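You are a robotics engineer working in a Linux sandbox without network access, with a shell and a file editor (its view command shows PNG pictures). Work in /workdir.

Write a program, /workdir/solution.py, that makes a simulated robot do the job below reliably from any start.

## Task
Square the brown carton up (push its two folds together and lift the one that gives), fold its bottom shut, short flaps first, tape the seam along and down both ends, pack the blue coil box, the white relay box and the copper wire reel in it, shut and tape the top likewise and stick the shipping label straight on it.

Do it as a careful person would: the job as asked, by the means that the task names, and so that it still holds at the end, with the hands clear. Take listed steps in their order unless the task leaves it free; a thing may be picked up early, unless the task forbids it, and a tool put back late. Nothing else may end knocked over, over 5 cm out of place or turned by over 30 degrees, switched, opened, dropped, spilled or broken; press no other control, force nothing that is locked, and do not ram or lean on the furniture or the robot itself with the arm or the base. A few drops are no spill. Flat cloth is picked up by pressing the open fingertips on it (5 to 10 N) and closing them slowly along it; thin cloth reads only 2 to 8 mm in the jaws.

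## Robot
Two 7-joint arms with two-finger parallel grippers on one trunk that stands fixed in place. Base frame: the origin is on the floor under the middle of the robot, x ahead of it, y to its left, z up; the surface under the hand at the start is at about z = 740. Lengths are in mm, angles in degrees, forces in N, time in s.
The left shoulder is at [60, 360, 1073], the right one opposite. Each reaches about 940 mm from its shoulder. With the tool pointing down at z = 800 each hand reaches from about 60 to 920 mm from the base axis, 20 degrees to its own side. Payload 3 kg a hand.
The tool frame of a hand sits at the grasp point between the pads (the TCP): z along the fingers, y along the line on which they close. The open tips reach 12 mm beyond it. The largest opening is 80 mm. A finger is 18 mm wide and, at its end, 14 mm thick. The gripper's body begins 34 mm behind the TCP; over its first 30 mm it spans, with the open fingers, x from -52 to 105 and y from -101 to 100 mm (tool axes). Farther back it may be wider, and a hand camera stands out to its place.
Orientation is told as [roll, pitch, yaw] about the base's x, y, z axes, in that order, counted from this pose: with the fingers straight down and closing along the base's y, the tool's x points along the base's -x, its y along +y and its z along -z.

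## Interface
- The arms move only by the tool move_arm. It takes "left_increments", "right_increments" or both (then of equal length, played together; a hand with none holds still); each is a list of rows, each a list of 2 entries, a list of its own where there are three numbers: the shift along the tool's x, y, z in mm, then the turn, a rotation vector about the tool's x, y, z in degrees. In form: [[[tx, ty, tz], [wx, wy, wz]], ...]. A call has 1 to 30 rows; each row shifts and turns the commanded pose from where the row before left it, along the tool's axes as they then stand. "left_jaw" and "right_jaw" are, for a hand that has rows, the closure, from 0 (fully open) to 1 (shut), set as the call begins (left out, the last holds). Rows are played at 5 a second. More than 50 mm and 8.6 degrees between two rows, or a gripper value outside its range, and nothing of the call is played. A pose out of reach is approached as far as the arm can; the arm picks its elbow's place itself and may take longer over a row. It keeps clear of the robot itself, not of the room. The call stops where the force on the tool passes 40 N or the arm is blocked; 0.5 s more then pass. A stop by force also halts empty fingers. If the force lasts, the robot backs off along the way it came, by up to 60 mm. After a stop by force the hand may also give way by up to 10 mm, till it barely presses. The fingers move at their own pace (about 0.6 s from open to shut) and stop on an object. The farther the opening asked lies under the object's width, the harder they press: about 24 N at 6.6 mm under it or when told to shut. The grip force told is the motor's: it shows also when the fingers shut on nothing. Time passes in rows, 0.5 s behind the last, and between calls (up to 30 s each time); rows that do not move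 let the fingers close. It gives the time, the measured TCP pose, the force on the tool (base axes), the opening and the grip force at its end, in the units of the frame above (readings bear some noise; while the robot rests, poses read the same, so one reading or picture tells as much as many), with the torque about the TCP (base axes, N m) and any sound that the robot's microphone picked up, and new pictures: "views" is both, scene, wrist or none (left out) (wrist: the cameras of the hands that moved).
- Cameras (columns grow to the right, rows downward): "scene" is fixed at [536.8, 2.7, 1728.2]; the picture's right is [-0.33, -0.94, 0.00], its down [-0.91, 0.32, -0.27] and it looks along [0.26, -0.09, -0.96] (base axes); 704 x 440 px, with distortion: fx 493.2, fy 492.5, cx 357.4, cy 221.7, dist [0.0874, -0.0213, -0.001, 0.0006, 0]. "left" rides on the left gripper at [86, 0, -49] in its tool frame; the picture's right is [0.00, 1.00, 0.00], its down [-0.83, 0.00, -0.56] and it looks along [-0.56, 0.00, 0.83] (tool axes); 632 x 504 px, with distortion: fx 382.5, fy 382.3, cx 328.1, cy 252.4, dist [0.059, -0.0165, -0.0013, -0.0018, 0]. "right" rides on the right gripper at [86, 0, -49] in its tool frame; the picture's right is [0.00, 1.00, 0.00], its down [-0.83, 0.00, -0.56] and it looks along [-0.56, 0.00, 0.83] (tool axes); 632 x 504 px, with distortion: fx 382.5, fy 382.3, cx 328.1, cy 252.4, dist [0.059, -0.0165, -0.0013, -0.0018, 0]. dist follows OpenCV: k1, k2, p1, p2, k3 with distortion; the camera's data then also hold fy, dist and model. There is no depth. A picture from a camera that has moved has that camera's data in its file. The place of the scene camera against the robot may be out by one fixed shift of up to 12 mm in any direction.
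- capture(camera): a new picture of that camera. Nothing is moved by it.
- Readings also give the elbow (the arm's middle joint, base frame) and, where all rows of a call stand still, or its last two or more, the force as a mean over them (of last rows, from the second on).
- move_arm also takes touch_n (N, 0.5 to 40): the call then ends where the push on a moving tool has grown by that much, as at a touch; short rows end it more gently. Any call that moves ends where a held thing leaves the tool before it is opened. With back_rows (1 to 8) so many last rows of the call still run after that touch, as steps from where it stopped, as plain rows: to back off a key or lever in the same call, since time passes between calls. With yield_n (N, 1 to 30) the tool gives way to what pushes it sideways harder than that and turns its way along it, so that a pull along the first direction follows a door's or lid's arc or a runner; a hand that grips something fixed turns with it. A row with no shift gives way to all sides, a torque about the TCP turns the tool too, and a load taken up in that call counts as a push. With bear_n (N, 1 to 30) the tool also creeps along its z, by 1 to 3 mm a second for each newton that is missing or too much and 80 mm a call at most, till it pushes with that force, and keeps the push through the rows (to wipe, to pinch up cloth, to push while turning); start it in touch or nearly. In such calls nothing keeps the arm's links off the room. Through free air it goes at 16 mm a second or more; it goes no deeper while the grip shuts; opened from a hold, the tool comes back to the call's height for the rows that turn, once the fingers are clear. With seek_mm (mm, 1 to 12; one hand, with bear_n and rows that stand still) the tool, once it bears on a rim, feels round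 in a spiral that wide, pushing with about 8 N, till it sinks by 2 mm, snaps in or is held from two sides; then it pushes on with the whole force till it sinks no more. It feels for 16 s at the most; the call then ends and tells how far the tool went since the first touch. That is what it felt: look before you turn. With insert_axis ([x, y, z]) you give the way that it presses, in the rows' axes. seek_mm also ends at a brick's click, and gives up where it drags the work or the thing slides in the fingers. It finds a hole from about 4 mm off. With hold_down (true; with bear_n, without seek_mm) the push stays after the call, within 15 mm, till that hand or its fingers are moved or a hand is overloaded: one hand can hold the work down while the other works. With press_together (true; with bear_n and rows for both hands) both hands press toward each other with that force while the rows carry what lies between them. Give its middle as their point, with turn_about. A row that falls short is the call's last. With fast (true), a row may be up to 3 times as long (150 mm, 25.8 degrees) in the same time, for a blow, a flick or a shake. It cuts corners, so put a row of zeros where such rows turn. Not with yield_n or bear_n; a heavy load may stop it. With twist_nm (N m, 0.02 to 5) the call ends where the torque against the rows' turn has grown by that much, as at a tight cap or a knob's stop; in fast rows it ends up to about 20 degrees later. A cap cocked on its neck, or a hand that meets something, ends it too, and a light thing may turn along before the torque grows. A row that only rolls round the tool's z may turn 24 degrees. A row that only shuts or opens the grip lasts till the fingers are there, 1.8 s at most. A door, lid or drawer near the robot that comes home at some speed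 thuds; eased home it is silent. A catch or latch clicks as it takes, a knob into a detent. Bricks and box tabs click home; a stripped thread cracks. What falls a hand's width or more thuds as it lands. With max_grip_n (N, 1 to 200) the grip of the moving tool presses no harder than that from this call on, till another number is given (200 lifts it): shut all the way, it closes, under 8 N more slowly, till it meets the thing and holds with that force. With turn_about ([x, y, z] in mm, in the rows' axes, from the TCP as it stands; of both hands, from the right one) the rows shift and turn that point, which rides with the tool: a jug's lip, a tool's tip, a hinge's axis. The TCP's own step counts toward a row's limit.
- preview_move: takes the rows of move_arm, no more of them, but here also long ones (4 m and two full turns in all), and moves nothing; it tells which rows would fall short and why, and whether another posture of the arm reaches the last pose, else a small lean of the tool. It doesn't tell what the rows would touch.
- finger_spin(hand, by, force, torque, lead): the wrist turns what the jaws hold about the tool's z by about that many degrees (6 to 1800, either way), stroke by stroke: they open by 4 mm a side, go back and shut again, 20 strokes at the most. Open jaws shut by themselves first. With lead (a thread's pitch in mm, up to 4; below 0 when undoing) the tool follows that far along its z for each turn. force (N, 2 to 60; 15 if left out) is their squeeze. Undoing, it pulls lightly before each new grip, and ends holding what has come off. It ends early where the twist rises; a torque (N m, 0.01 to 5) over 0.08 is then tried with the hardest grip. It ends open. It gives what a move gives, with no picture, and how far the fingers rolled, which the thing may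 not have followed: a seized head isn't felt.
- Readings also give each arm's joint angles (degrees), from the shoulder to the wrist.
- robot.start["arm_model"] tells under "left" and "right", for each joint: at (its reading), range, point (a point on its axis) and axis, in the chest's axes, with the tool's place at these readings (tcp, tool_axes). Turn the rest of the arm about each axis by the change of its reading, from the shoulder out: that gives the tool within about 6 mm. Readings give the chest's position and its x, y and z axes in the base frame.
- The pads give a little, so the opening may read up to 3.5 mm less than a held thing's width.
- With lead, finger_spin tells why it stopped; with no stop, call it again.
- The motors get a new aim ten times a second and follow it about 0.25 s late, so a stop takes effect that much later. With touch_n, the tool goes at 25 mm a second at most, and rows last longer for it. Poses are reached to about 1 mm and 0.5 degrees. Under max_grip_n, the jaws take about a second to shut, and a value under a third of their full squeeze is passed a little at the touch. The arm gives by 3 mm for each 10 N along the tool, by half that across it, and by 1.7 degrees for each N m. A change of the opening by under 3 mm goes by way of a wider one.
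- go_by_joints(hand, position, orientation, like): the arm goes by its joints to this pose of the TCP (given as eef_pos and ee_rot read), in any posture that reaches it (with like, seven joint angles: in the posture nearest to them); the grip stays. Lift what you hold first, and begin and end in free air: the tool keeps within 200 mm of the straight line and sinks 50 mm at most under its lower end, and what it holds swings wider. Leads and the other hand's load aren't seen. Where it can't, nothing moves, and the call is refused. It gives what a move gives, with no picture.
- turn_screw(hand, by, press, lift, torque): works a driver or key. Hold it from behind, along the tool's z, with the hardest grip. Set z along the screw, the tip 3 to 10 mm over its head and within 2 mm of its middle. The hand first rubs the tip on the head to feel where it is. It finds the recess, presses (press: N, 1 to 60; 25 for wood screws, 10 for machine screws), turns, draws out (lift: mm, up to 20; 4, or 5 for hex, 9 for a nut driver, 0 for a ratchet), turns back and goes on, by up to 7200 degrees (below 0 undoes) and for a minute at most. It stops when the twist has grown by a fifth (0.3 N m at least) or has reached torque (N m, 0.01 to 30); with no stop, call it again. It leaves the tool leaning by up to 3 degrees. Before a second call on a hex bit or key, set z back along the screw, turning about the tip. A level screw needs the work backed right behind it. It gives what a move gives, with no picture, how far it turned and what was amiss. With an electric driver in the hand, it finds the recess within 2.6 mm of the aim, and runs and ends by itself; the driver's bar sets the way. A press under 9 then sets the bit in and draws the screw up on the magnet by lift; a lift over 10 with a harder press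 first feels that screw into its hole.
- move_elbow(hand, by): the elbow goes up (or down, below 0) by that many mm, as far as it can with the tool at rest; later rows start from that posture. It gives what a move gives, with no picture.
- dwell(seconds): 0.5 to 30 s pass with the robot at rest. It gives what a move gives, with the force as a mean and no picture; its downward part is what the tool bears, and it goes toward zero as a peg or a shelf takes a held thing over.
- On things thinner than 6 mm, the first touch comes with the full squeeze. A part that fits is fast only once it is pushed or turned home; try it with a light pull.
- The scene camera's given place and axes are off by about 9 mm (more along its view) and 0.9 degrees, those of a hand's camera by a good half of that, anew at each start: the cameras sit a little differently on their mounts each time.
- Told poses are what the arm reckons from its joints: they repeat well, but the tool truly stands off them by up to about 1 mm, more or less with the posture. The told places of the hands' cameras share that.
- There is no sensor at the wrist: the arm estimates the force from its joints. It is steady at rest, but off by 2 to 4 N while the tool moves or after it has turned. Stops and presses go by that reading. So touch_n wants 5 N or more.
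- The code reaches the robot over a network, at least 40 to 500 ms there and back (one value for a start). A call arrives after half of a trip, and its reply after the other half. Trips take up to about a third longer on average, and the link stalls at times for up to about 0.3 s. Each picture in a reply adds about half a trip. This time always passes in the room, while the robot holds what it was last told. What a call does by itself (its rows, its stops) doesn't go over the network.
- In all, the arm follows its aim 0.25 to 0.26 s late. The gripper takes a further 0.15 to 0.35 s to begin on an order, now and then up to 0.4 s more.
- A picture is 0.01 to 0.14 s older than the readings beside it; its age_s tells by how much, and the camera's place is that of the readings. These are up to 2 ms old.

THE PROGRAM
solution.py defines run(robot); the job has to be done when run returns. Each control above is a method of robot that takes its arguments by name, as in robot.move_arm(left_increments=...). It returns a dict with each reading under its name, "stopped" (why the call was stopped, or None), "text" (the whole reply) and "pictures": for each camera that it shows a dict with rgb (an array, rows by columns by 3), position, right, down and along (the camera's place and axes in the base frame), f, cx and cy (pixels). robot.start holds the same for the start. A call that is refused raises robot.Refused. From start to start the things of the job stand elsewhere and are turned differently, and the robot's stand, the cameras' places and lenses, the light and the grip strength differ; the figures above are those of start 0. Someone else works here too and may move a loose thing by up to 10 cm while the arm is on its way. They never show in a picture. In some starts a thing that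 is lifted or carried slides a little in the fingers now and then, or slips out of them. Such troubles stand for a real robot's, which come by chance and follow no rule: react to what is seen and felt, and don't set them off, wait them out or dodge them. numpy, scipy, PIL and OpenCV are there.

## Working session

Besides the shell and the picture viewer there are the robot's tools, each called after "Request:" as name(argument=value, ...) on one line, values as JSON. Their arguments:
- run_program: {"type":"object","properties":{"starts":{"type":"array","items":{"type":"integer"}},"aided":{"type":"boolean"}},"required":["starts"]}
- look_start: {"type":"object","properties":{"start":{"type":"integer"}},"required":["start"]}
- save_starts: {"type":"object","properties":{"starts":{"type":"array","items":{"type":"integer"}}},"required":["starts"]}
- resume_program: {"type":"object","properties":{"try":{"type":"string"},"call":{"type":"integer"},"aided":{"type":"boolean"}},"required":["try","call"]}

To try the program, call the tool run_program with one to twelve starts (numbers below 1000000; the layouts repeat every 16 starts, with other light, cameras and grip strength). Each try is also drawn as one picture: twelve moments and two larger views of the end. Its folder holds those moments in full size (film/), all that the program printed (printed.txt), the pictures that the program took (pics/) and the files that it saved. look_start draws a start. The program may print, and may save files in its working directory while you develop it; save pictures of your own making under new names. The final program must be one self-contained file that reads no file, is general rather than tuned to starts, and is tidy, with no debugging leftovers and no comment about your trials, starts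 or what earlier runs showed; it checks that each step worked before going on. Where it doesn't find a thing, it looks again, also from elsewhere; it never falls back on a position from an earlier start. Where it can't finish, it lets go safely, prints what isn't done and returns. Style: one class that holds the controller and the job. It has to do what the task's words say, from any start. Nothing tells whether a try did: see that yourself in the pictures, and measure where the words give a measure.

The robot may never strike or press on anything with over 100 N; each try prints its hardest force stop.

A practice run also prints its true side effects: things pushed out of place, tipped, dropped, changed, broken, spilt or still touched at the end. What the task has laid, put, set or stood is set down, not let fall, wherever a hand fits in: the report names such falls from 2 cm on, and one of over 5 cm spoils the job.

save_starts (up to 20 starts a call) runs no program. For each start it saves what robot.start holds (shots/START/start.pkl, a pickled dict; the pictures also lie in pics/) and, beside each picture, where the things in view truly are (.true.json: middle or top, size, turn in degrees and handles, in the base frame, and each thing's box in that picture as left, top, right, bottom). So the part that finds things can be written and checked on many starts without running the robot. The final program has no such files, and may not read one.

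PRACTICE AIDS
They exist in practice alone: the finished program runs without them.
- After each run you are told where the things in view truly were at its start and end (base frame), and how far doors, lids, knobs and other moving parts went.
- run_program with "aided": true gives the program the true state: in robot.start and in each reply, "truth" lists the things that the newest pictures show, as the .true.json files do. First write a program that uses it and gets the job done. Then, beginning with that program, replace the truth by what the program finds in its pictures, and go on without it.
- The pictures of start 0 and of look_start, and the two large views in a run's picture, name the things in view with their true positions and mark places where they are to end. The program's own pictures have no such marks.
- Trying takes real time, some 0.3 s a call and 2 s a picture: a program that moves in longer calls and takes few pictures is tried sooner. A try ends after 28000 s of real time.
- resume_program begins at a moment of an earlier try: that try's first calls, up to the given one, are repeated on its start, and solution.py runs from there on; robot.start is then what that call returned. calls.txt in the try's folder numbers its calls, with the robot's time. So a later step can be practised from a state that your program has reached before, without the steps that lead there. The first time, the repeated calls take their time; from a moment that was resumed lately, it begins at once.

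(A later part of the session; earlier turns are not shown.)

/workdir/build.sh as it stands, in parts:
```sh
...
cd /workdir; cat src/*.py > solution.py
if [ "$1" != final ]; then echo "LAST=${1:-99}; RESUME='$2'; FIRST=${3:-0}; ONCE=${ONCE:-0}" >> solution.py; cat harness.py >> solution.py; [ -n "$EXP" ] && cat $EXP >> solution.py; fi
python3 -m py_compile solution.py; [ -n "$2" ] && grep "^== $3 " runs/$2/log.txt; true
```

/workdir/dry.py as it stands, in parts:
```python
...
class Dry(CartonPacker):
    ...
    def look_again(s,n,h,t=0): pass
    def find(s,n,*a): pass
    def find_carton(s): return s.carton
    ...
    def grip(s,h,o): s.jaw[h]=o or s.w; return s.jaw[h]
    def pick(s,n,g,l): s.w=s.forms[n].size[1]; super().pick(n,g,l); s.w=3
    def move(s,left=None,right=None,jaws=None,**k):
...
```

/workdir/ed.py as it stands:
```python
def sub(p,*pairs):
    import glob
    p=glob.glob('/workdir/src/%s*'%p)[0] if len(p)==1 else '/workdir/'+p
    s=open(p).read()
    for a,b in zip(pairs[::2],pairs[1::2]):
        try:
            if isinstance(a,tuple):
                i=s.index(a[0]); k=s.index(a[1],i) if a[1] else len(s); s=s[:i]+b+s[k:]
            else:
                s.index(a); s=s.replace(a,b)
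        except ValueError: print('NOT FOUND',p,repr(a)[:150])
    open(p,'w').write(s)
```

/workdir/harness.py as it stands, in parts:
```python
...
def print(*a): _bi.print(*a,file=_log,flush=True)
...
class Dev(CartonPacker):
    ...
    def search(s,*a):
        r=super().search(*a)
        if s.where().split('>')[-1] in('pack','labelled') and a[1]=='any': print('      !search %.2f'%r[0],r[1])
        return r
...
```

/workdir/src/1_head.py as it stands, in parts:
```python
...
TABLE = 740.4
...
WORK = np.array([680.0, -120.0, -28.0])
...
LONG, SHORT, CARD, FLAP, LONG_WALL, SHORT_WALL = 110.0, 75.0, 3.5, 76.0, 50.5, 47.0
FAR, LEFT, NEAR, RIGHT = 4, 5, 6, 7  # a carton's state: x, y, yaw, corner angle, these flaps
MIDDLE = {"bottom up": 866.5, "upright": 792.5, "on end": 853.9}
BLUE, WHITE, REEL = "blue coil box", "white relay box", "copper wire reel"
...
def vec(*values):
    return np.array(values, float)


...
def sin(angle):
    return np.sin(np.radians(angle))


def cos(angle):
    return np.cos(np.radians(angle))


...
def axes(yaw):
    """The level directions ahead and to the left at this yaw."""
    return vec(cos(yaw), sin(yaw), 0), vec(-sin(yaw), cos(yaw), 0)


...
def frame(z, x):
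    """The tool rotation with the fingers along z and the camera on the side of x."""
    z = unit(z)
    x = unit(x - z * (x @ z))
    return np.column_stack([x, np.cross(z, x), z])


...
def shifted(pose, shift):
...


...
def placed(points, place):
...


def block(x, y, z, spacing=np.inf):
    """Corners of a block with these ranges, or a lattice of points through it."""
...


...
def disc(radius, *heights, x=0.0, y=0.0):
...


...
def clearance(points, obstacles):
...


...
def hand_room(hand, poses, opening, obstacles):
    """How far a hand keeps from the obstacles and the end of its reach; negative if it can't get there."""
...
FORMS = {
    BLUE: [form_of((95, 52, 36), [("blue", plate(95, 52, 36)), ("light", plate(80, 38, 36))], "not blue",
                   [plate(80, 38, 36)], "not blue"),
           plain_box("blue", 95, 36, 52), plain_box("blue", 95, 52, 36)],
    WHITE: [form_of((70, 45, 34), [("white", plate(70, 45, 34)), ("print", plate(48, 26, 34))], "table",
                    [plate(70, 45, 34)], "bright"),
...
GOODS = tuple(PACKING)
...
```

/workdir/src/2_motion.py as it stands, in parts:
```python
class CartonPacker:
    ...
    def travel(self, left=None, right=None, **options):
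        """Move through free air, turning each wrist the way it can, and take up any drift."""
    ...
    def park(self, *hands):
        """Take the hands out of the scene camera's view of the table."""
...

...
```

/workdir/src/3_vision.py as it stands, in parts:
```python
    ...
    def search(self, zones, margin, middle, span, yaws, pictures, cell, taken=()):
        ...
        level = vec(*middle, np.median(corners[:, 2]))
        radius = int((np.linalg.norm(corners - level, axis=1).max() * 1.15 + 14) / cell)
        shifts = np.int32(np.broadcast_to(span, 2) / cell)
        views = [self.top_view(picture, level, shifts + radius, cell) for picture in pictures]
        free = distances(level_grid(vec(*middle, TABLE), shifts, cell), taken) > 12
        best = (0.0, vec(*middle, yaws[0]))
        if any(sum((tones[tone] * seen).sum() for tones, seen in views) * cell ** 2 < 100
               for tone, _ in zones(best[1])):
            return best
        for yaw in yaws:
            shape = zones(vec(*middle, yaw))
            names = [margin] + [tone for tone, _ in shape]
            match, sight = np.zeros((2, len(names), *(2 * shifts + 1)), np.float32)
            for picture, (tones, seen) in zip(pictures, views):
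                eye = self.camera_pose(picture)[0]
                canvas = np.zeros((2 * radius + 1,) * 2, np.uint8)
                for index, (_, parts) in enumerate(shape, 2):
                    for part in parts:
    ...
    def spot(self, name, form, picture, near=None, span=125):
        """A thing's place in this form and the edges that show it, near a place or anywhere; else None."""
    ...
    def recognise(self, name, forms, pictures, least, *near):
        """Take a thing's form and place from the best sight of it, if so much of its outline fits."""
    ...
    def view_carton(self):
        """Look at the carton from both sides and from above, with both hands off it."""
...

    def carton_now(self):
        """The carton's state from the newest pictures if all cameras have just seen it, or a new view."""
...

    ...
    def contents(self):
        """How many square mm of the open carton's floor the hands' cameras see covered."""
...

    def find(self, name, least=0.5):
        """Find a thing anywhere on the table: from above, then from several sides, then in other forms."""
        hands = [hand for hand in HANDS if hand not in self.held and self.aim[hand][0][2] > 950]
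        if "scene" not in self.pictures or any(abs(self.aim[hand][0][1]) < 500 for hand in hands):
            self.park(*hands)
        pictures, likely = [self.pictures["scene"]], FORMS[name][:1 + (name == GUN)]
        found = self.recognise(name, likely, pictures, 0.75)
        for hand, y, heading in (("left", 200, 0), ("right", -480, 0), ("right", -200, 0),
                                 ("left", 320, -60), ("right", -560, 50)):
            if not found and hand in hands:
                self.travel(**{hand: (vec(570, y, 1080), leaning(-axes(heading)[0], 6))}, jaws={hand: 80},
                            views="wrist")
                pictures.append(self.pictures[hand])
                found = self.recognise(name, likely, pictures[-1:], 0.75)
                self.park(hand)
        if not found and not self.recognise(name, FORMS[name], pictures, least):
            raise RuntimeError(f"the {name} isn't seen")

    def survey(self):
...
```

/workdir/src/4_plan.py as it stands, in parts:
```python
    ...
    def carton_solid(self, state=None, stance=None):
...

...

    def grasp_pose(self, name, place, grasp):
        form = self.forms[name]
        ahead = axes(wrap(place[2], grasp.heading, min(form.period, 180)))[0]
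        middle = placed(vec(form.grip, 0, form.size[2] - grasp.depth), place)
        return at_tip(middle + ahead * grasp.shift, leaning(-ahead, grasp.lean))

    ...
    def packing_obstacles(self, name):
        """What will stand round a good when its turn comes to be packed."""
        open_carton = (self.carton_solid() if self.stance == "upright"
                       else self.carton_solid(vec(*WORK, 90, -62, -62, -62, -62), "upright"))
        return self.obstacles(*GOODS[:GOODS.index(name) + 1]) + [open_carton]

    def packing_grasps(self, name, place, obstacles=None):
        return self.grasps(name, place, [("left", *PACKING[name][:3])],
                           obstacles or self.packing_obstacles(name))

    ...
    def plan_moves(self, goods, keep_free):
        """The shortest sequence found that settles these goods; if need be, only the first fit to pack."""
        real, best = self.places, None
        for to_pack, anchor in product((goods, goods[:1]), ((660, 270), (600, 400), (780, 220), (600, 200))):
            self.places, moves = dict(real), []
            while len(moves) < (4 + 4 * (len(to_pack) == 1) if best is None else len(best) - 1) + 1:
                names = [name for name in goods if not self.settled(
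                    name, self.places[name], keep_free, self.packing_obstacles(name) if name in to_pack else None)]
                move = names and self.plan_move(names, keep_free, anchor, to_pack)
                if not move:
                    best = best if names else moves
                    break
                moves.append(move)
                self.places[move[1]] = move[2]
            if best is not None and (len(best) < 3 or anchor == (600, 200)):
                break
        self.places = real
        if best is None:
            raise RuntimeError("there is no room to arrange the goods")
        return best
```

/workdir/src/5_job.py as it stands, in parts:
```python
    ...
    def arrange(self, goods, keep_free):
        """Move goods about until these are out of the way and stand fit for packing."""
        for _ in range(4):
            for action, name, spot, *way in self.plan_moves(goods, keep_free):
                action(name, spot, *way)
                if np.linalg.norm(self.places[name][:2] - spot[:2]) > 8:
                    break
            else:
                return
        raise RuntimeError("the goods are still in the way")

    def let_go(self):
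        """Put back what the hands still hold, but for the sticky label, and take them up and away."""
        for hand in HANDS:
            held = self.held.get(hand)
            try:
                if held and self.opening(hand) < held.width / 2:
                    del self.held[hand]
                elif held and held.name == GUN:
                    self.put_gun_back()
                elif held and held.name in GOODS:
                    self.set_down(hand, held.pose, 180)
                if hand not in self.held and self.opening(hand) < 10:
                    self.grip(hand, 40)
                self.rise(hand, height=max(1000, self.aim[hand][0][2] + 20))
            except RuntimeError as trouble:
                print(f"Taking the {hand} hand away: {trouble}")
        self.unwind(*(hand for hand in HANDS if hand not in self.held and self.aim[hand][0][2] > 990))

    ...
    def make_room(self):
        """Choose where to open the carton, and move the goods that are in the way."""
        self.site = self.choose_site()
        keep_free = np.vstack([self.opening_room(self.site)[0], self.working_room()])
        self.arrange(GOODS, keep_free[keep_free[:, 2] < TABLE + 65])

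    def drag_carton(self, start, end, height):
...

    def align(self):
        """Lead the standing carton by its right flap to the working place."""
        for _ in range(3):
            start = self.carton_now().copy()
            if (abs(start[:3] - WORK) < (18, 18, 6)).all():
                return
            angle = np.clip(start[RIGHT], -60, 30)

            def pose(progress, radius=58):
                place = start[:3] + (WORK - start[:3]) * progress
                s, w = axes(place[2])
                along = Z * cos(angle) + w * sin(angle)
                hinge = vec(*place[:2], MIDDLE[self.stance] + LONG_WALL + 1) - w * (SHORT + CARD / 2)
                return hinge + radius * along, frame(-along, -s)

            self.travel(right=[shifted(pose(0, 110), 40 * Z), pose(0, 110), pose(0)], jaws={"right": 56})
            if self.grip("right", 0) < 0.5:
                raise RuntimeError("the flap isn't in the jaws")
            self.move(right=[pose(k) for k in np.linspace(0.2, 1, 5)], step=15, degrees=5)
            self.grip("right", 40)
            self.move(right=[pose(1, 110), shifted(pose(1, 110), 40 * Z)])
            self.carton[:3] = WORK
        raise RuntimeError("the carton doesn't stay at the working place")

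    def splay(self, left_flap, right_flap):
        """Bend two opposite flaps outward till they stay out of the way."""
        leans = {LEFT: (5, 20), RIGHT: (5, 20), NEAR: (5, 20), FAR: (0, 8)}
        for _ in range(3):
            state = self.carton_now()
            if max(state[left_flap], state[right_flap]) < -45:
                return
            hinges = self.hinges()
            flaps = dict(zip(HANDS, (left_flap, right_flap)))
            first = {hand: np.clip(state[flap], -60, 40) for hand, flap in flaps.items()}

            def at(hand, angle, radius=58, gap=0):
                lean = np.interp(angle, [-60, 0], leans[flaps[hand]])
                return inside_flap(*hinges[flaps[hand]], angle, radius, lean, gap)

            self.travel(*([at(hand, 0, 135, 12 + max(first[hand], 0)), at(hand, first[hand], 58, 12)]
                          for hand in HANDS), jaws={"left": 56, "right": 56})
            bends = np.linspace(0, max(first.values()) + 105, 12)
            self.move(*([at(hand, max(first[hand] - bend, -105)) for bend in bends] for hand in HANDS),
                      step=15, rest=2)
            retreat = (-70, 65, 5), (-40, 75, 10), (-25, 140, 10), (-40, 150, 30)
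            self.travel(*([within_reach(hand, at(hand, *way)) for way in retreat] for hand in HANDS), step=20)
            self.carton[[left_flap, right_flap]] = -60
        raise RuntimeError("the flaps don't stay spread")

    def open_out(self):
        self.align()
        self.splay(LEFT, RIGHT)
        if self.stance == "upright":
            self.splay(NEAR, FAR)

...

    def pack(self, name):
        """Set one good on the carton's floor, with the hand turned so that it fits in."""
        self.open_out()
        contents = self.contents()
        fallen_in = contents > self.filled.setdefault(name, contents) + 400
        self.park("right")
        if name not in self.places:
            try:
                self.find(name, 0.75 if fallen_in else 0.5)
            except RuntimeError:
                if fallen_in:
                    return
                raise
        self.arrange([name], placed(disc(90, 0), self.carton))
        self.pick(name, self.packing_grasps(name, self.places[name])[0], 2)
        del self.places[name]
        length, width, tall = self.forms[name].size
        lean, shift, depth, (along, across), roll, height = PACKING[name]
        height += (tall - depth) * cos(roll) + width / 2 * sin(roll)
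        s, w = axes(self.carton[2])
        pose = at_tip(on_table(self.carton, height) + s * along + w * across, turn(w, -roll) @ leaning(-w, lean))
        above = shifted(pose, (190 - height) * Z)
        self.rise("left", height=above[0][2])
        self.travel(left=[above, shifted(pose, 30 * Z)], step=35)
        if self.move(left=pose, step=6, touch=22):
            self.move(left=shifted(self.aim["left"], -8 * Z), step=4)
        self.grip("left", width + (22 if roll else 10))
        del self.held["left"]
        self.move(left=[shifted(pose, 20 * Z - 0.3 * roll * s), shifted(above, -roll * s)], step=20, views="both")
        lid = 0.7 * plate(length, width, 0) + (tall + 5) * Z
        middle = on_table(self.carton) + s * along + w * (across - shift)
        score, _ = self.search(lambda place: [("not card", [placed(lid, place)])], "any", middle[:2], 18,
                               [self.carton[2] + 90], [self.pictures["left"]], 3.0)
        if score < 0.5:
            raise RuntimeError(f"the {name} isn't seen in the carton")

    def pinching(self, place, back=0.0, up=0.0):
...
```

```bash
cd /workdir && cat > /tmp/e.py <<'E'
from ed import sub
sub('3','''    def find(self, name, least=0.5):
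        """Find a thing anywhere on the table: from above, then from several sides, then in other forms."""
''','''    def seek(self, name, least=0.5):
        """Whether a thing is seen on the table: from above, from several sides, or in other forms."""
''','''        if not found and not self.recognise(name, FORMS[name], pictures, least):
            raise RuntimeError(f"the {name} isn't seen")
''','''        return found or self.recognise(name, FORMS[name], pictures, least)

    def find(self, name):
        if not self.seek(name):
            raise RuntimeError(f"the {name} isn't seen")
''')
sub('4',('''        open_carton = (self.carton_solid() if''','''    def packing_grasps'''),
'''        cartons = [vec(*WORK, 90, -62, -62, -62, -62)] + [self.carton] * (self.stance == "upright")
        return (self.obstacles(*GOODS[:GOODS.index(name) + 1])
                + [self.carton_solid(state, "upright") for state in cartons])

''',
'''        """The shortest sequence found that settles these goods; if need be, only the first fit to pack."""
''','''        """The shortest sequence found that settles these goods, or None.

        If need be, only the first of them is made fit to pack.
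        """
''',
'''        if best is None:
            raise RuntimeError("there is no room to arrange the goods")
        return best
''','''        return best
''',
'''    def grasp_pose(self''','''    def site_aside(self):
        """The farthest place to the right to which the open carton can be led."""
        body, obstacles = block((-LONG, LONG), (-SHORT, SHORT), (0,), 15), self.obstacles()

        def room(site):
            poses = [self.leading(site, -60, radius) for radius in (58, 110)]
            return min(clearance(placed(body, site), obstacles), hand_room("right", poses, 56, obstacles))

        sites = [WORK - distance * Y for distance in (130, 110, 90, 70, 50)]
        return max(sites, key=lambda site: min(room(site), 10))

    def grasp_pose(self''')
sub('5',('''        """Move goods about until these''','''    def let_go'''),
'''        """Move goods about until these are out of the way and fit for packing; False if there is no room."""
        for _ in range(4):
            moves = self.plan_moves(goods, keep_free)
            if moves is None:
                return False
            for action, name, spot, *way in moves:
                action(name, spot, *way)
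                if np.linalg.norm(self.places[name][:2] - spot[:2]) > 8:
                    break
            else:
                return True
        raise RuntimeError("the goods are still in the way")

''',
'''        self.arrange(GOODS, keep_free[keep_free[:, 2] < TABLE + 65])
''','''        if not self.arrange(GOODS, keep_free[keep_free[:, 2] < TABLE + 65]):
            raise RuntimeError("there is no room to arrange the goods")
''',
('''    def align(self):''','''    def splay('''),
'''    def leading(self, place, angle, radius=58):
        """The right hand astride the right flap of the carton at a place, so far from the hinge."""
        s, w = axes(place[2])
        along = Z * cos(angle) + w * sin(angle)
        hinge = vec(*place[:2], MIDDLE[self.stance] + LONG_WALL + 1) - w * (SHORT + CARD / 2)
        return hinge + radius * along, frame(-along, -s)

    def lead_to(self, site):
        """Lead the standing carton by its right flap to a place."""
        for _ in range(3):
            start = self.carton_now()[:3].copy()
            if (abs(start - site) < (18, 18, 6)).all():
                return
            angle = np.clip(self.carton[RIGHT], -60, 30)
            before, after = (self.leading(place, angle, 110) for place in (start, site))
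            self.travel(right=[shifted(before, 40 * Z), before, self.leading(start, angle)], jaws={"right": 56})
            if self.grip("right", 0) < 0.5:
                raise RuntimeError("the flap isn't in the jaws")
            self.move(right=[self.leading(place, angle) for place in np.linspace(start, site, 6)[1:]],
                      step=15, degrees=5)
            self.grip("right", 40)
            self.move(right=[after, shifted(after, 40 * Z)])
            self.carton[:3] = site
        raise RuntimeError("the carton doesn't stay where it is led")

''','self.align()','self.lead_to(WORK)',
('''    def pack(self, name):''','''        length, width, tall = self.forms[name].size
        lean, shift'''),
'''    def lay_ready(self, name):
        """Bring a good to where it can be gripped for packing; False if it isn't seen or has no room."""
        return (name in self.places or self.seek(name)) and self.arrange([name], placed(disc(90, 0), WORK))

    def pack(self, name):
        """Get one good into the carton; one that has slipped is fetched again, unless it fell in."""
        self.carton_now()
        if name not in self.places and self.contents() > self.filled[name] + 400 and not self.seek(name, 0.75):
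            return
        if not self.lay_ready(name):
            self.lead_to(self.site_aside())
            if not self.lay_ready(name):
                raise RuntimeError(f"the {name} can't be got at")
        self.open_out()
        self.filled.setdefault(name, self.contents())
        grasps = self.packing_grasps(name, self.places[name])
        if not grasps:
            raise RuntimeError(f"the carton stands too near the {name}")
        self.park("right")
        self.pick(name, grasps[0], 2)
        del self.places[name]
        self.put_in(name)

    def put_in(self, name):
        """Set the held good on the carton's floor, with the hand turned so that it fits in."""
''',
'(190 - height)','(230 - height)',
'''        self.move(left=[shifted(pose, 20 * Z - 0.3 * roll * s), shifted(above, -roll * s)], step=20, views="both")
''','''        self.move(left=[shifted(pose, 20 * Z - 0.3 * roll * s), shifted(above, -40 * Z - roll * s)], step=20,
                  views="wrist")
''',
'''        if score < 0.5:
            raise RuntimeError(f"the {name} isn't seen in the carton")
''','''        before = self.carton[:2].copy()
        if score < 0.5 or np.linalg.norm(self.view_carton()[:2] - before) > 30:
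            raise RuntimeError(f"the {name} isn't seen in the carton")
''')
sub('dry.py',"    def find(s,n,*a): pass","    def seek(s,n,*a): return True","'pack')","'put_in')")
sub('harness.py',"in('pack','labelled')","in('put_in','labelled')")
E
./py /tmp/e.py; grep -n "align\|self.find(" src/*.py; sed -n 247,255p src/3_vision.py; time ./py dry.py 0 3 10 13
```

```text
src/3_vision.py:401:            self.find(name)
src/5_job.py:9:            self.find(name)
src/5_job.py:91:        self.find(name)
src/5_job.py:457:            self.find(GUN)
    def recognise(self, name, forms, pictures, least, *near):
        """Take a thing's form and place from the best sight of it, if so much of its outline fits."""
        sights = [self.spot(name, form, picture, *near) for form, picture in product(forms, pictures)]
        sights = [sight for sight in sights if sight and sight.share > least]
        if sights:
            sight = max(sights, key=lambda sight: sight.share + sight.score)
            self.forms[name], self.places[name] = sight.form, sight.place
        return bool(sights)

drag:1400 l goods 0:-5
drag:1403 l feeder 0:9
drag:1403 l goods 0:3
pop_open:1499 l table all 12
pop_open:1500 l table all 9
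pop_open:1500 r table all 10
pop_open:1503 l table all 9
pop_open:1511 l table all 9
pop_open:1515 l table all 11
overfold:1524 l table all 11
overfold:1525 l table all 9
overfold:1526 l table all 9
overfold:1529 l table all 9
splay:1640 l reach all 10
fold_short_flaps:1664 r reach all 10
shut:1723 hands all -3
shut:1725 hands all 3
roll_tape:1822 hands all 0
roll_tape:1825 hands all -4
take_label:1942 l feeder all 2
take_label:1944 l feeder all -3
stick_label:1968 hands all 0
stick_label:1969 hands all 7
stick_label:1971 hands all 11
stick_label:1975 hands all 4
put_in:1903 l reach 10:10
pick:1357 l reach 13:10
pick:1357 l feeder 13:9
pick:1350 r reach 13:12
pick:1357 r reach 13:7
set_down:1369 r reach 13:10
set_down:1369 r feeder 13:12
set_down:1370 r reach 13:5
set_down:1370 r feeder 13:11
set_down:1376 r reach 13:11
take_gun:1749 r reach 13:-16
real	0m51.358s
user	0m50.140s
sys	0m1.062s
```

```bash
cd /workdir && cat exp4.py; cat build.sh; cat exp4.py > /tmp/x.py; cat >> /tmp/x.py <<'E'
REC=('082_start67',228)
def body(j):
    j.view_carton()
    for k in range(3):
        try: j.pack(REEL); break
        except RuntimeError as e: print('FAILED',e); j.let_go()
E
EXP=/tmp/x.py ./build.sh 10
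```

```text
def run(robot):
    j=Dev(robot); vars(j).update(_pk.load(open('/workdir/runs/%s/rec/%03d.pkl'%REC,'rb'))['state']); j.aim={h:j.pose(h) for h in HANDS}; j.forms={n:FORMS[n][k] for n,k in getattr(j,'formno',{n:0 for n in FORMS}).items()}
    try: body(j)
    except Exception: print(_tb.format_exc())
    for c in('scene',*HANDS): j.call('capture',camera=c)
def J(j): print('   J',*[vec(*j.readings[h+'_joint angles']).round() for h in HANDS])
#!/bin/bash
# build.sh final | [EXP=file] build.sh LAST [RUN FIRST]
cd /workdir; cat src/*.py > solution.py
if [ "$1" != final ]; then echo "LAST=${1:-99}; RESUME='$2'; FIRST=${3:-0}; ONCE=${ONCE:-0}" >> solution.py; cat harness.py >> solution.py; [ -n "$EXP" ] && cat $EXP >> solution.py; fi
python3 -m py_compile solution.py; [ -n "$2" ] && grep "^== $3 " runs/$2/log.txt; true
```

Request:
resume_program(try="082_start67", call=228, aided=true)

```text
start 67: the program ran to its end; ended at 743 s after 43 calls; force stops 0; side effects: none; picture: runs/083_start67/film.png
truly, at the start (base frame, mm): brown carton middle [740.0, -220.0, 742.0], turned -90.0 degrees; blue coil box middle [718.0, -38.0, 758.0], turned -81.0 degrees; brown carton inside top [695.0, -220.0, 818.0], turned -90.0 degrees; white relay box middle [611.0, 3.0, 757.0], turned -130.0 degrees; copper wire reel middle [660.0, 231.0, 760.0], turned 88.0 degrees; shipping label middle [843.0, 85.0, 815.0], turned -90.0 degrees; brown carton front bottom flap middle [651.0, -220.0, 742.0], turned to 0.0 degrees (shut 90.0, open 0.0); brown carton back bottom flap middle [651.0, -370.0, 751.0], turned to 0.0 degrees (shut 90.0, open 0.0); brown carton left bottom flap middle [655.0, -185.0, 748.0], turned to 0.0 degrees (shut 90.0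, open 0.0); brown carton right bottom flap middle [655.0, -405.0, 744.0], turned to -0.0 degrees (shut 90.0, open 0.0); brown carton back wall middle [740.0, -370.0, 751.0], turned to 178.0 degrees (shut 90.0, open 0.0); brown carton left wall middle [740.0, -185.0, 748.0], turned to 2.0 degrees (shut 90.0, open 0.0); brown carton left top flap middle [825.0, -185.0, 748.0], turned to 0.0 degrees (shut 90.0, open 0.0); brown carton front top flap middle [829.0, -220.0, 742.0], turned to 0.0 degrees (shut 90.0, open 0.0); brown carton back top flap middle [829.0, -370.0, 751.0], turned to 0.0 degrees (shut 90.0, open 0.0); masking tape middle [790.0, 305.0, 752.0], turned -90.0 degrees
truly, at the end (base frame, mm): brown carton middle [648.0, -191.0, 792.0], turned 152.0 degrees; blue coil box middle [753.0, -130.0, 765.0], turned 62.0 degrees; brown carton inside top [684.0, -123.0, 748.0], turned 152.0 degrees; white relay box middle [694.0, -84.0, 761.0], turned 61.0 degrees; copper wire reel middle [657.0, -148.0, 763.0], turned -66.0 degrees; shipping label middle [843.0, 85.0, 815.0], turned -90.0 degrees; brown carton front top flap middle [632.0, -220.0, 862.0], turned to -59.6 degrees (shut 90.0, open 0.0); brown carton right top flap middle [553.0, -56.0, 861.0], turned to -55.9 degrees (shut 90.0, open 0.0); brown carton back top flap middle [729.0, -23.0, 861.0], turned to -61.9 degrees (shut 90.0, open 0.0); brown carton left top flap middle [808.0, -187.0, 861.0], turned to -54.6 degrees (shut 90.0, open 0.0); brown carton right wall middle [582.0, -69.0, 792.0], turned to 87.4 degrees (shut 90.0, open 0.0); brown carton back wall middle [714.0, -52.0, 793.0], turned to 92.6 degrees (shut 90.0, open 0.0); brown carton left wall middle [780.0, -174.0,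 792.0], turned to 87.4 degrees (shut 90.0, open 0.0); brown carton right bottom flap middle [616.0, -86.0, 746.0], turned to 89.7 degrees (shut 90.0, open 0.0); brown carton front bottom flap middle [666.0, -157.0, 742.0], turned to 90.0 degrees (shut 90.0, open 0.0); brown carton back bottom flap middle [696.0, -86.0, 742.0], turned to 89.9 degrees (shut 90.0, open 0.0)
truly, parts that move: brown carton front bottom flap turns from 90 (shut) to 0 (open) degrees: 0 at the start, -105.3 to 90.3 on the way, 90 at the end; brown carton back bottom flap turns from 90 (shut) to 0 (open) degrees: 0 at the start, -105.8 to 90.3 on the way, 89.9 at the end; brown carton left bottom flap turns from 90 (shut) to 0 (open) degrees: 0 at the start, 0 to 125.1 on the way, 89.7 at the end; brown carton right bottom flap turns from 90 (shut) to 0 (open) degrees: -0 at the start, -0 to 117.6 on the way, 89.7 at the end; brown carton back wall turns from 90 (shut) to 0 (open) degrees: 178 at the start, 45.3 to 178 on the way, 92.6 at the end; brown carton left wall turns from 90 (shut) to 0 (open) degrees: 2 at the start, 2 to 134.7 on the way, 87.4 at the end; brown carton left top flap turns from 90 (shut) to 0 (open) degrees: 0 at the start, -107 to 1.3 on the way, -54.6 at the end; brown carton front top flap turns from 90 (shut) to 0 (open) degrees: 0 at the start, -109.1 to 2.3 on the way, -59.6 at the end
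```

```bash
cd /workdir; cut -c1-200 runs/083_start67/log.txt | grep -v "carton upright" | head -60
```

```text
229 607.7 body>view_carton l[ 607   82 1101] e0.8 F[-1 -1  0] w40.0 r[ 608 -320 1101] e0.6 F[ 0  0 -1] w56.1  PIC
230 612.6 body>pack>lay_ready>seek>park l[ 371  541 1030] e1.5 F[0 0 1] w40.0 r[ 371 -541 1031] e1.4 F[0 0 1] w56.1  PIC
      spot copper wire reel 0 scene [721.4  54.8   0. ] sc0.55 sh0.62 err [ 0.4 -0.2  0. ] 
231 615.9 body>pack>lay_ready>seek l[ 570  200 1080] e0.5 F[0 0 2] w80.0  PIC
      spot copper wire reel 0 left [720.1  56.   -0. ] sc0.89 sh0.83 err [-0.9  1.  -0. ] 
232 618.8 body>pack>lay_ready>seek>park l[ 371  541 1030] e1.4 F[-1 -1  2] w80.0  PIC
233 652.5 body>pack>lead_to>view_carton l[ 607   80 1101] e1.1 F[-3 -1 -1] w80.0 r[ 608 -321 1101] e0.8 F[0 2 0] w56.1  PIC
234 657.4 body>pack>lead_to r[ 610 -233  873] e0.9 F[-1  0 -1] w56.1  
235 659.6 body>pack>lead_to>grip r[ 610 -234  872] e1.0 F[-1  0 -2] w3.1  
236 662.3 body>pack>lead_to r[ 620 -362  872] e1.4 F[ 0  1 -1] w3.1  
237 664.2 body>pack>lead_to>grip r[ 620 -361  873] e0.8 F[ 0  0 -1] w40.0  
238 665.4 body>pack>lead_to r[ 599 -402  938] e1.1 F[0 0 0] w40.0  
239 669.0 body>pack>lead_to>view_carton l[ 607   81 1101] e0.6 F[-2  0  0] w80.0 r[ 607 -321 1102] e0.6 F[ 1  1 -2] w40.0  PIC
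240 672.8 body>pack>lay_ready>arrange>shift>park r[ 371 -541 1029] e1.4 F[ 0  2 -1] w40.0  PIC
241 675.8 body>pack>lay_ready>arrange>shift>pick l[719  55 893] e1.5 F[-1  0  2] w71.9  PIC
      spot copper wire reel 0 left [721.2  55.9  -0. ] sc0.90 sh0.91 err [ 0.2  0.9 -0. ] 
242 677.1 body>pack>lay_ready>arrange>shift>pick l[721  56 824] e1.2 F[-2  0  2] w71.9  PIC
      spot copper wire reel 0 left [721.2  56.1  -0. ] sc0.89 sh0.77 err [ 0.2  1.1 -0. ] 
243 679.7 body>pack>lay_ready>arrange>shift>pick l[720  56 778] e1.1 F[1 1 0] w71.9  
244 681.5 body>pack>lay_ready>arrange>shift>pick>grip l[720  56 779] e1.0 F[0 1 0] w49.6  
245 682.8 body>pack>lay_ready>arrange>shift>set_down>rise l[720  56 878] e1.5 F[ 0  1 -3] w49.6  
246 685.8 body>pack>lay_ready>arrange>shift>set_down l[660 269 803] e0.8 F[ 0  1 -3] w49.6  
247 687.5 body>pack>lay_ready>arrange>shift>set_down l[660 270 779] e0.4 F[0 0 0] w49.6  
248 689.3 body>pack>lay_ready>arrange>shift>set_down>grip l[660 270 778] e0.9 F[0 0 1] w72.5  
249 690.5 body>pack>lay_ready>arrange>shift>set_down l[659 270 893] e1.3 F[1 0 0] w72.5  PIC
      spot copper wire reel 0 left [661.2 270.    0. ] sc0.90 sh0.91 err [-0.8  1.   0. ] 
250 691.7 body>pack>lay_ready>arrange>shift>rise l[660 270 960] e0.6 F[0 0 0] w72.5  
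251 694.5 body>pack>open_out>lead_to>view_carton l[ 607   81 1101] e0.6 F[-1 -1 -2] w72.5 r[ 608 -321 1101] e1.1 F[-1  2 -1] w40.0  PIC
252 699.3 body>pack>open_out>lead_to r[ 620 -361  872] e1.5 F[ 0  0 -1] w56.1  
253 701.2 body>pack>open_out>lead_to>grip r[ 620 -362  872] e1.4 F[0 0 0] w3.1  
254 703.8 body>pack>open_out>lead_to r[ 620 -231  873] e0.8 F[ 1 -1 -1] w3.1  
255 705.9 body>pack>open_out>lead_to>grip r[ 620 -231  873] e0.8 F[ 0 -1 -2] w40.0  
256 707.1 body>pack>open_out>lead_to r[ 600 -272  938] e1.0 F[ 1 -2  0] w40.0  
257 710.7 body>pack>open_out>lead_to>view_carton l[ 607   81 1101] e0.4 F[ 0  0 -2] w72.5 r[ 608 -321 1101] e1.2 F[ 0  0 -1] w40.0  PIC
258 714.5 body>pack>park r[ 371 -540 1029] e1.7 F[0 0 0] w40.0  PIC
259 717.2 body>pack>pick l[661 201 870] e0.8 F[ 1 -1 -1] w72.5  PIC
      spot copper wire reel 0 left [661.4 269.6   0. ] sc0.78 sh0.74 err [-0.6  0.6  0. ] 
260 718.7 body>pack>pick l[661 238 812] e0.5 F[ 0 -1  0] w72.5  PIC
      spot copper wire reel 0 left [661.4 269.7   0. ] sc0.86 sh0.87 err [-0.6  0.7  0. ] 
261 721.3 body>pack>pick l[661 264 774] e0.9 F[-1  0  0] w72.5  
262 723.2 body>pack>pick>grip l[661 264 774] e0.9 F[-1  0  0] w49.6  
263 725.0 body>pack>put_in>rise l[661 264 979] e1.5 F[ 0  0 -3] w49.6  
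264 731.2 body>pack>put_in l[ 661 -143  812] e1.1 F[0 2 0] w49.6  
265 733.1 body>pack>put_in l[ 660 -143  782] e1.9 F[ 0  1 -2] w49.6  
266 734.7 body>pack>put_in>grip l[ 661 -142  782] e0.8 F[0 1 0] w59.5  
267 737.0 body>pack>put_in l[ 661 -142  940] e1.0 F[ 1 -1 -1] w59.5  PIC
      !search 0.93 [ 659.1 -148.    62. ]
268 741.7 body>pack>put_in>view_carton l[ 607   81 1101] e0.4 F[-1 -1 -4] w59.5 r[ 608 -321 1101] e0.5 F[0 0 0] w40.0  PIC
```

```bash
cd /workdir && grep -B12 -A3 "FAILED" runs/082_start61/log.txt | cut -c1-220; grep -n -B3 -A3 "passed its\|force on the tool p" runs/082_start64/log.txt | cut -c1-220;  grep -c . runs/082_start64/calls.txt; grep -v "move_arm$\|capture$" runs/082_start64/calls.txt | head
```

```text
      carton bottom up srl [ 676 -125  -28   69    1    1    1    1] sc0.88 sh0.97 err [-0.7 -0.8  0.5  0.3] bbf=0 btf=0 fbf=0 ftf=0 lbf=0 ltf=0 lw=68 rbf=0 rtf=0
      carton bottom up srl [ 676 -125  -28   69    1    1    1    1] sc0.89 sh0.97 err [-0.7 -0.8  0.5  0.3] bbf=0 btf=0 fbf=0 ftf=0 lbf=0 ltf=0 lw=68 rbf=0 rtf=0
 93 288.9 seal>shut>open_out>splay l[704 -73 988] e1.4 F[0 3 2] w56.4 r[ 648 -175  989] e1.4 F[-2 -2 -1] w56.2  
 94 292.5 seal>shut>open_out>splay l[735 -14 918] e4.3 F[-3  3  7] w56.7 r[ 618 -234  919] e4.1 F[-1 -1  7] w56.2  
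 95 295.9 seal>shut>open_out>splay l[ 740    3 1064] e1.3 F[-2  2  0] w56.4 r[ 609 -250 1065] e1.6 F[ 0  0 -2] w56.2  
 96 298.0 seal>shut>open_out>splay>view_carton l[ 608   81 1101] e0.5 F[-2  3  2] w56.4 r[ 606 -320 1102] e1.3 F[-3 -1 -1] w56.2  PIC
      carton bottom up srl [ 675 -125  -28   74    0  -54    1  -54] sc0.86 sh0.96 err [ 0.5 -0.1  0.5 -0.1] bbf=-54 btf=1 fbf=-54 ftf=0 lbf=0 ltf=0 lw=73 rbf=0 rtf=0
 97 302.6 seal>shut>fold_short_flaps l[545 -55 978] e0.9 F[-2  4  2] w56.4 r[ 794 -187  998] e14.7 F[-2  2 20] w55.9  
 98 307.5 seal>shut>fold_short_flaps l[612 -92 923] e17.8 F[-2  6 29] w56.4 r[ 736 -161  894] e10.8 F[-4  3  6] w56.2  
 99 310.7 seal>shut>fold_short_flaps l[ 605  -86 1050] e1.4 F[-2  5  0] w56.4 r[ 752 -167 1015] e14.9 F[-1  2  0] w56.2  
100 313.8 seal>shut>fold_short_flaps r[ 606 -319 1094] e7.9 F[-1  0 -3] w56.2  PIC
      carton bottom up sr [ 725 -163  -23   85   57  -53    1  -54] sc0.67 sh0.98 err [0.6 1.  0.5 0.1] bbf=-54 btf=0 fbf=-53 ftf=1 lbf=0 ltf=0 lw=85 rbf=41
FAILED shut and tape the bottom a short flap hasn't stayed folded
104 316.5 let_go>rise l[ 605  -86 1069] e1.7 F[ 0  4 -1] w56.4  
105 317.4 let_go>rise r[ 607 -318 1113] e1.1 F[-2  0 -3] w56.2  
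106 319.7 seal>taped>view_carton l[ 607   81 1102] e0.5 F[ 1  4 -1] w56.4 r[ 608 -320 1101] e1.3 F[1 0 0] w56.2  PIC
--
      carton bottom up srl [ 659 -135    0   87   85   85   78  117] sc0.89 sh0.88 err [0.2 0.  0.5 0.1] bbf=90 btf=1 fbf=90 ftf=0 lbf=89 ltf=0 lw=87 rbf=89
173 510.2 turn_over>tumble l[661 -24 884] e0.6 F[-3  4  2] w43.9 r[ 660 -248  884] e2.0 F[-1  1  0] w43.9  
174 511.4 turn_over>tumble l[661 -36 884] e0.4 F[-2  5  2] w43.9 r[ 660 -235  884] e1.4 F[ 0  0 -2] w43.9  
175 513.3 turn_over>tumble l[662 -43 885] e4.4 F[-3 14  4] w43.9 r[ 661 -229  884] e5.1 F[-1 -7 -2] w43.9  
176 519.7 turn_over>tumble l[628 -42 867] e5.2 F[-2 10  0] w43.9 r[ 626 -228  866] e4.8 F[-3 -2  0] w43.9 LIM7=-207  
177 521.2 turn_over>tumble l[627 -42 854] e4.9 F[-2 11  2] w43.9 r[ 625 -228  856] e5.5 F[-1 -4  3] w43.9 LIM7=-208  
178 522.6 turn_over>tumble l[627 -23 855] e1.0 F[-4  3  2] w43.9 r[ 625 -247  855] e1.7 F[0 3 1] w43.9 LIM7=-208  
179 524.1 turn_over>tumble l[627   4 984] e0.9 F[-1  2  0] w43.9 r[ 626 -274  984] e1.2 F[-2  2  0] w43.9  
180 526.9 turn_over>tumble>view_carton l[ 607   82 1101] e1.2 F[-2  1  1] w43.9 r[ 607 -321 1102] e0.3 F[0 0 1] w43.9  PIC
183 534.0 turn_over>tumble>view_carton l[ 607   81 1102] e0.3 F[-2  2  2] w43.9 r[ 608 -321 1101] e0.6 F[0 1 1] w43.9  PIC
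      carton on end srl [ 606 -134   -2   91  -14   -6    4    2] sc0.56 sh0.48 err [-60.    1.2 -12.8  -2.4] bbf=90 btf=0 fbf=90 ftf=0 lbf=89 ltf=0 lw=87 rbf=89
      carton bottom up srl [ 666 -135    0   87   85   85   81  120] sc0.89 sh0.88 err [0.1 0.  0.5 0. ] bbf=90 btf=0 fbf=90 ftf=0 lbf=89 ltf=0 lw=87 rbf=89
FAILED turn it over the carton hasn't turned
187 537.5 let_go>rise l[ 607   81 1121] e0.4 F[-3  2  2] w43.9  
188 538.6 let_go>rise r[ 607 -322 1121] e0.7 F[-1  1  0] w43.9  
189 539.7 turn_over>view_carton l[ 608   81 1101] e0.9 F[-4  2  1] w43.9 r[ 608 -321 1101] e0.6 F[-1  2  0] w43.9  PIC
291
37 122.1 s go_by_joints
55 166.7 s go_by_joints
75 223.2 s go_by_joints
76 225.4 s go_by_joints
107 322.2 s move_elbow
134 388.7 s go_by_joints
135 390.8 s go_by_joints
156 436.8 s go_by_joints
157 438.1 s go_by_joints
216 597.8 s go_by_joints
```

```bash
cd /workdir && sed -n '/    def tumble(self/,/def hinges/p;/def fold_short_flaps/,/def top(/p' src/5_job.py; sed -n '/^def tumbling/,/^def /p' src/1_head.py; grep -n "^STAND_UP\|^ONTO\|^TURNING\|^WORK" -A2 src/1_head.py
```

```text
    def tumble(self, tumble, start, end, stance, state):
        """Squeeze the carton between both hands, turn it, and see that it is as meant."""
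        def both(*pairs):
            return {hand: list(poses) for hand, poses in zip(HANDS, zip(*pairs))}

        def at(progress, lift, press):
            return tumbling(tumble, start, end, progress, lift, press)

        self.travel(**both(at(0, 110, -40), at(0, 0, -18)), jaws={"left": 44, "right": 44})
        trouble = None
        try:
            self.move(**both(at(0, 0, -6)), step=8)
            self.move(**both(at(0, 0, 5)), step=3, rest=2)
            if self.squeeze(start[2]) < 4:
                raise RuntimeError("the carton isn't between the hands")
            self.move(**both(*(at(k, 11, 5) for k in np.linspace(0, 1, 10))), step=15, degrees=5)
            self.move(**both(at(1, -1, 5)), step=4, rest=1)
        except RuntimeError as error:
            trouble = error
        apart = {hand: side * axes(end[2])[1] for hand, side in HANDS.items()}
        self.move(**{hand: shifted(self.aim[hand], 23 * apart[hand]) for hand in HANDS}, step=10)
        self.move(**{hand: shifted(self.aim[hand], 27 * apart[hand] + 130 * Z) for hand in HANDS})
        self.before_turn = self.stance, self.carton
        self.stance, self.carton = stance, state
        self.view_carton()
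        if trouble or self.stance != stance:
            raise RuntimeError(trouble or "the carton hasn't turned")

    def stand_up(self):
        """Stand the squared carton on its top flaps."""
        self.square_up()
        if self.stance == "lying":
            state, end = self.carton, standing_place(self.site)
            start = state[:3] - vec(*axes(state[2])[1][:2], 0) * 112 * cos(state[3]) / sin(state[3])
            self.tumble(STAND_UP, start, end, "bottom up", vec(*end[:2], -90, 88, 0, 0, 0, 0))

    def turn_over(self):
        """Turn the carton end over end, in two quarter turns, onto its taped bottom."""
        turns = {"bottom up": (ONTO_END, TURNING, TURNING - 15 * X, "on end"),
                 "on end": (ONTO_BOTTOM, TURNING - 15 * X, TURNING + 20 * X, "upright")}
        self.carton_now()
        while self.stance in turns:
            tumble, start, end, stance = turns[self.stance]
            if (abs(self.carton[:3] - start) > (15, 15, 6)).any():
                self.tumble(SWIVEL, self.carton[:3], start, self.stance, vec(*start, *self.carton[3:]))
            self.tumble(tumble, self.carton[:3], end, stance, vec(*end, 90, 0, 0, 0, 0))

    # ------------------------------------------------------------ flaps

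    def hinges(self):
    def fold_short_flaps(self):
        """Fold both short flaps well in at once; they spring back only part of the way."""
        hinges, first = self.hinges(), np.minimum(self.carton[[NEAR, FAR]], 60)

        def both(angles, gap=0.0, up=0.0):
            near, far = angles
            lean = np.interp(far, [-60, 0, 80], [-8, 0, 18])
            radii = np.interp(angles, [20, 80], [58, 40])
            return (shifted(outside_flap(*hinges[NEAR], near, radii[0], 28, gap * 1.8), up * Z),
                    shifted(outside_flap(*hinges[FAR], far, radii[1], lean, gap), up * Z))

        def paths(*pairs):
            return [list(poses) for poses in zip(*pairs)]

        self.travel(*paths(both(first, 12, 110), both(first, 12)), jaws={"left": 56, "right": 56})
        steps = np.linspace(first, (130, 130), int((130 - first.min()) / 10) + 1)
        self.move(*paths(*(both(angles, -2 * (angles.min() < 0)) for angles in steps)), step=12, rest=5)
        self.move(*paths(both((100, 100)), both((70, 70), 8), both((70, 70), 20, 70)), step=15)
        self.carton[[NEAR, FAR]] = 65
        self.travel(right=self.lookout("right"), views="both")
        if self.find_carton()[[NEAR, FAR]].min() < 35:
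            raise RuntimeError("a short flap hasn't stayed folded")

    def on_short_flaps(self, up, lean=3.0):
        """The left hand's open fingers on both short flaps, near the left wall."""
        s, w = axes(self.carton[2])
        return at_tip(self.hinges()[LEFT][0] - 35 * w + up * Z, frame(0.1 * s - w * sin(lean) - Z, w))

    def fold_right_flap(self, holding=False):
        """Fold the right long flap down and keep the right hand on it.

        The left hand, if it is holding the short flaps down, leans away to let the flap pass.
        """
        hinge, out = self.hinges()[RIGHT]
        first = min(self.carton[RIGHT], 80)
        angles = (*np.arange(first, 88, 11), 92, 96)

        def at(angle, gap=0.0):
            return outside_flap(hinge + 20 * axes(self.carton[2])[0], out, angle, 58 if angle < 50 else 50, 42, gap)

        self.travel(right=[shifted(at(first, 24), 70 * Z), at(first, 24)], jaws={"right": 40})
        held = [self.on_short_flaps(-20, np.interp(angle, [10, 45], [3, 11])) for angle in angles]
        self.move(held if holding else None, [at(angle, -2 * (angle < 50)) for angle in angles], step=12, rest=2)
        self.carton[[NEAR, FAR, RIGHT]] = 90

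    def astride_seam(self, angle, gap=0.0, up=0.0):
        """The left hand at the left flap's near end; once that is shut, on both long flaps."""
        hinge, w = self.hinges()[LEFT]
        s = axes(self.carton[2])[0]
        if angle < 0:
            point = hinge + w * (CARD * cos(angle) - FLAP * sin(angle) - 2) + Z * (FLAP * cos(angle) - 18)
        else:
            point = hinge + w * (CARD * cos(angle) - 58 * sin(angle)) + Z * (58 * cos(angle) + CARD * sin(angle))
        return at_tip(point + w * (gap - 22) - s * 85 + Z * up, leaning(-s, 45), x=9)

    def shut(self):
        """Fold the short flaps, then the long ones, and leave the left hand holding them down."""
        if self.carton_now()[4:].min() > 25:
            self.fold_right_flap()
        else:
            self.open_out()
            self.fold_short_flaps()
            s, w = axes(self.carton[2])
            self.move(left=[self.on_short_flaps(85), self.on_short_flaps(50)], jaws={"left": 80})
            self.move(left=self.on_short_flaps(-20), step=12)
            self.fold_right_flap(holding=True)
            self.move(left=[self.on_short_flaps(15, 11), shifted(self.on_short_flaps(70), 20 * w),
                            shifted(self.on_short_flaps(100), 60 * w - 60 * s)], views="both")
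            if self.find_carton()[RIGHT] < 60:
                raise RuntimeError("the right flap isn't under the fingers")
        first = min(self.carton[LEFT], 80)
        self.travel(left=[self.astride_seam(first, 18, 70), self.astride_seam(first, 18, max(first / 4, 0))],
                    jaws={"left": 44})
        self.move(left=[*(self.astride_seam(angle) for angle in (*np.arange(first, 88, 11), 92, 98)),
                        self.astride_seam(98, 0, -5)], step=12, rest=2)
        self.move(right=[shifted(self.aim["right"], 50 * Z - 30 * axes(self.carton[2])[1]),
                         self.lookout("right")], views="both")
        self.carton[LEFT] = 90
        if self.find_carton()[4:].min() < 60:
            raise RuntimeError("the flaps aren't shut")

    # ------------------------------------------------------------ taping

    def top(self):
def tumbling(tumble, start, end, progress, lift, press):
    """Both hands' poses part of the way through a turn of the carton between them."""
    place, angle = start + (end - start) * progress, tumble.angle * progress
    s, w = axes(place[2])
    middle = on_table(place, tumble.heights[0] * cos(angle) + tumble.heights[1] * abs(sin(angle)) + lift)
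    point = middle + turn(w, angle) @ (s * tumble.grip[0] + Z * tumble.grip[1])
    return squeezing(point, place[2], tumble.half - press, tumble.pitch - angle)


# Turns of the carton between both hands: the angle, the heights of its middle before and after,
# half its width, the grip's place (ahead, up) from its middle, and the hands' pitch at first.
STAND_UP = SimpleNamespace(angle=90, heights=(78.5, 126.1), half=113.5, grip=(-15, 36.5), pitch=50)
SWIVEL = SimpleNamespace(angle=0, heights=(126.1, 0), half=78.5, grip=(-20, 15), pitch=25)
ONTO_END = SimpleNamespace(angle=-90, heights=(126.1, 113.5), half=78.5, grip=(0, 16), pitch=-40)
ONTO_BOTTOM = SimpleNamespace(angle=-90, heights=(113.5, 52.1), half=78.5, grip=(16, 50), pitch=-52)


def outside_flap(hinge, out, angle, radius, lean, gap=0.0):
24:WORK = np.array([680.0, -120.0, -28.0])
25:TURNING = np.array([660.0, -135.0, 0.0])
26-
27-# Carton: half the inner length and width, card thickness, flap length, half wall heights.
--
290:STAND_UP = SimpleNamespace(angle=90, heights=(78.5, 126.1), half=113.5, grip=(-15, 36.5), pitch=50)
291-SWIVEL = SimpleNamespace(angle=0, heights=(126.1, 0), half=78.5, grip=(-20, 15), pitch=25)
292:ONTO_END = SimpleNamespace(angle=-90, heights=(126.1, 113.5), half=78.5, grip=(0, 16), pitch=-40)
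293:ONTO_BOTTOM = SimpleNamespace(angle=-90, heights=(113.5, 52.1), half=78.5, grip=(16, 50), pitch=-52)
294-
295-
```

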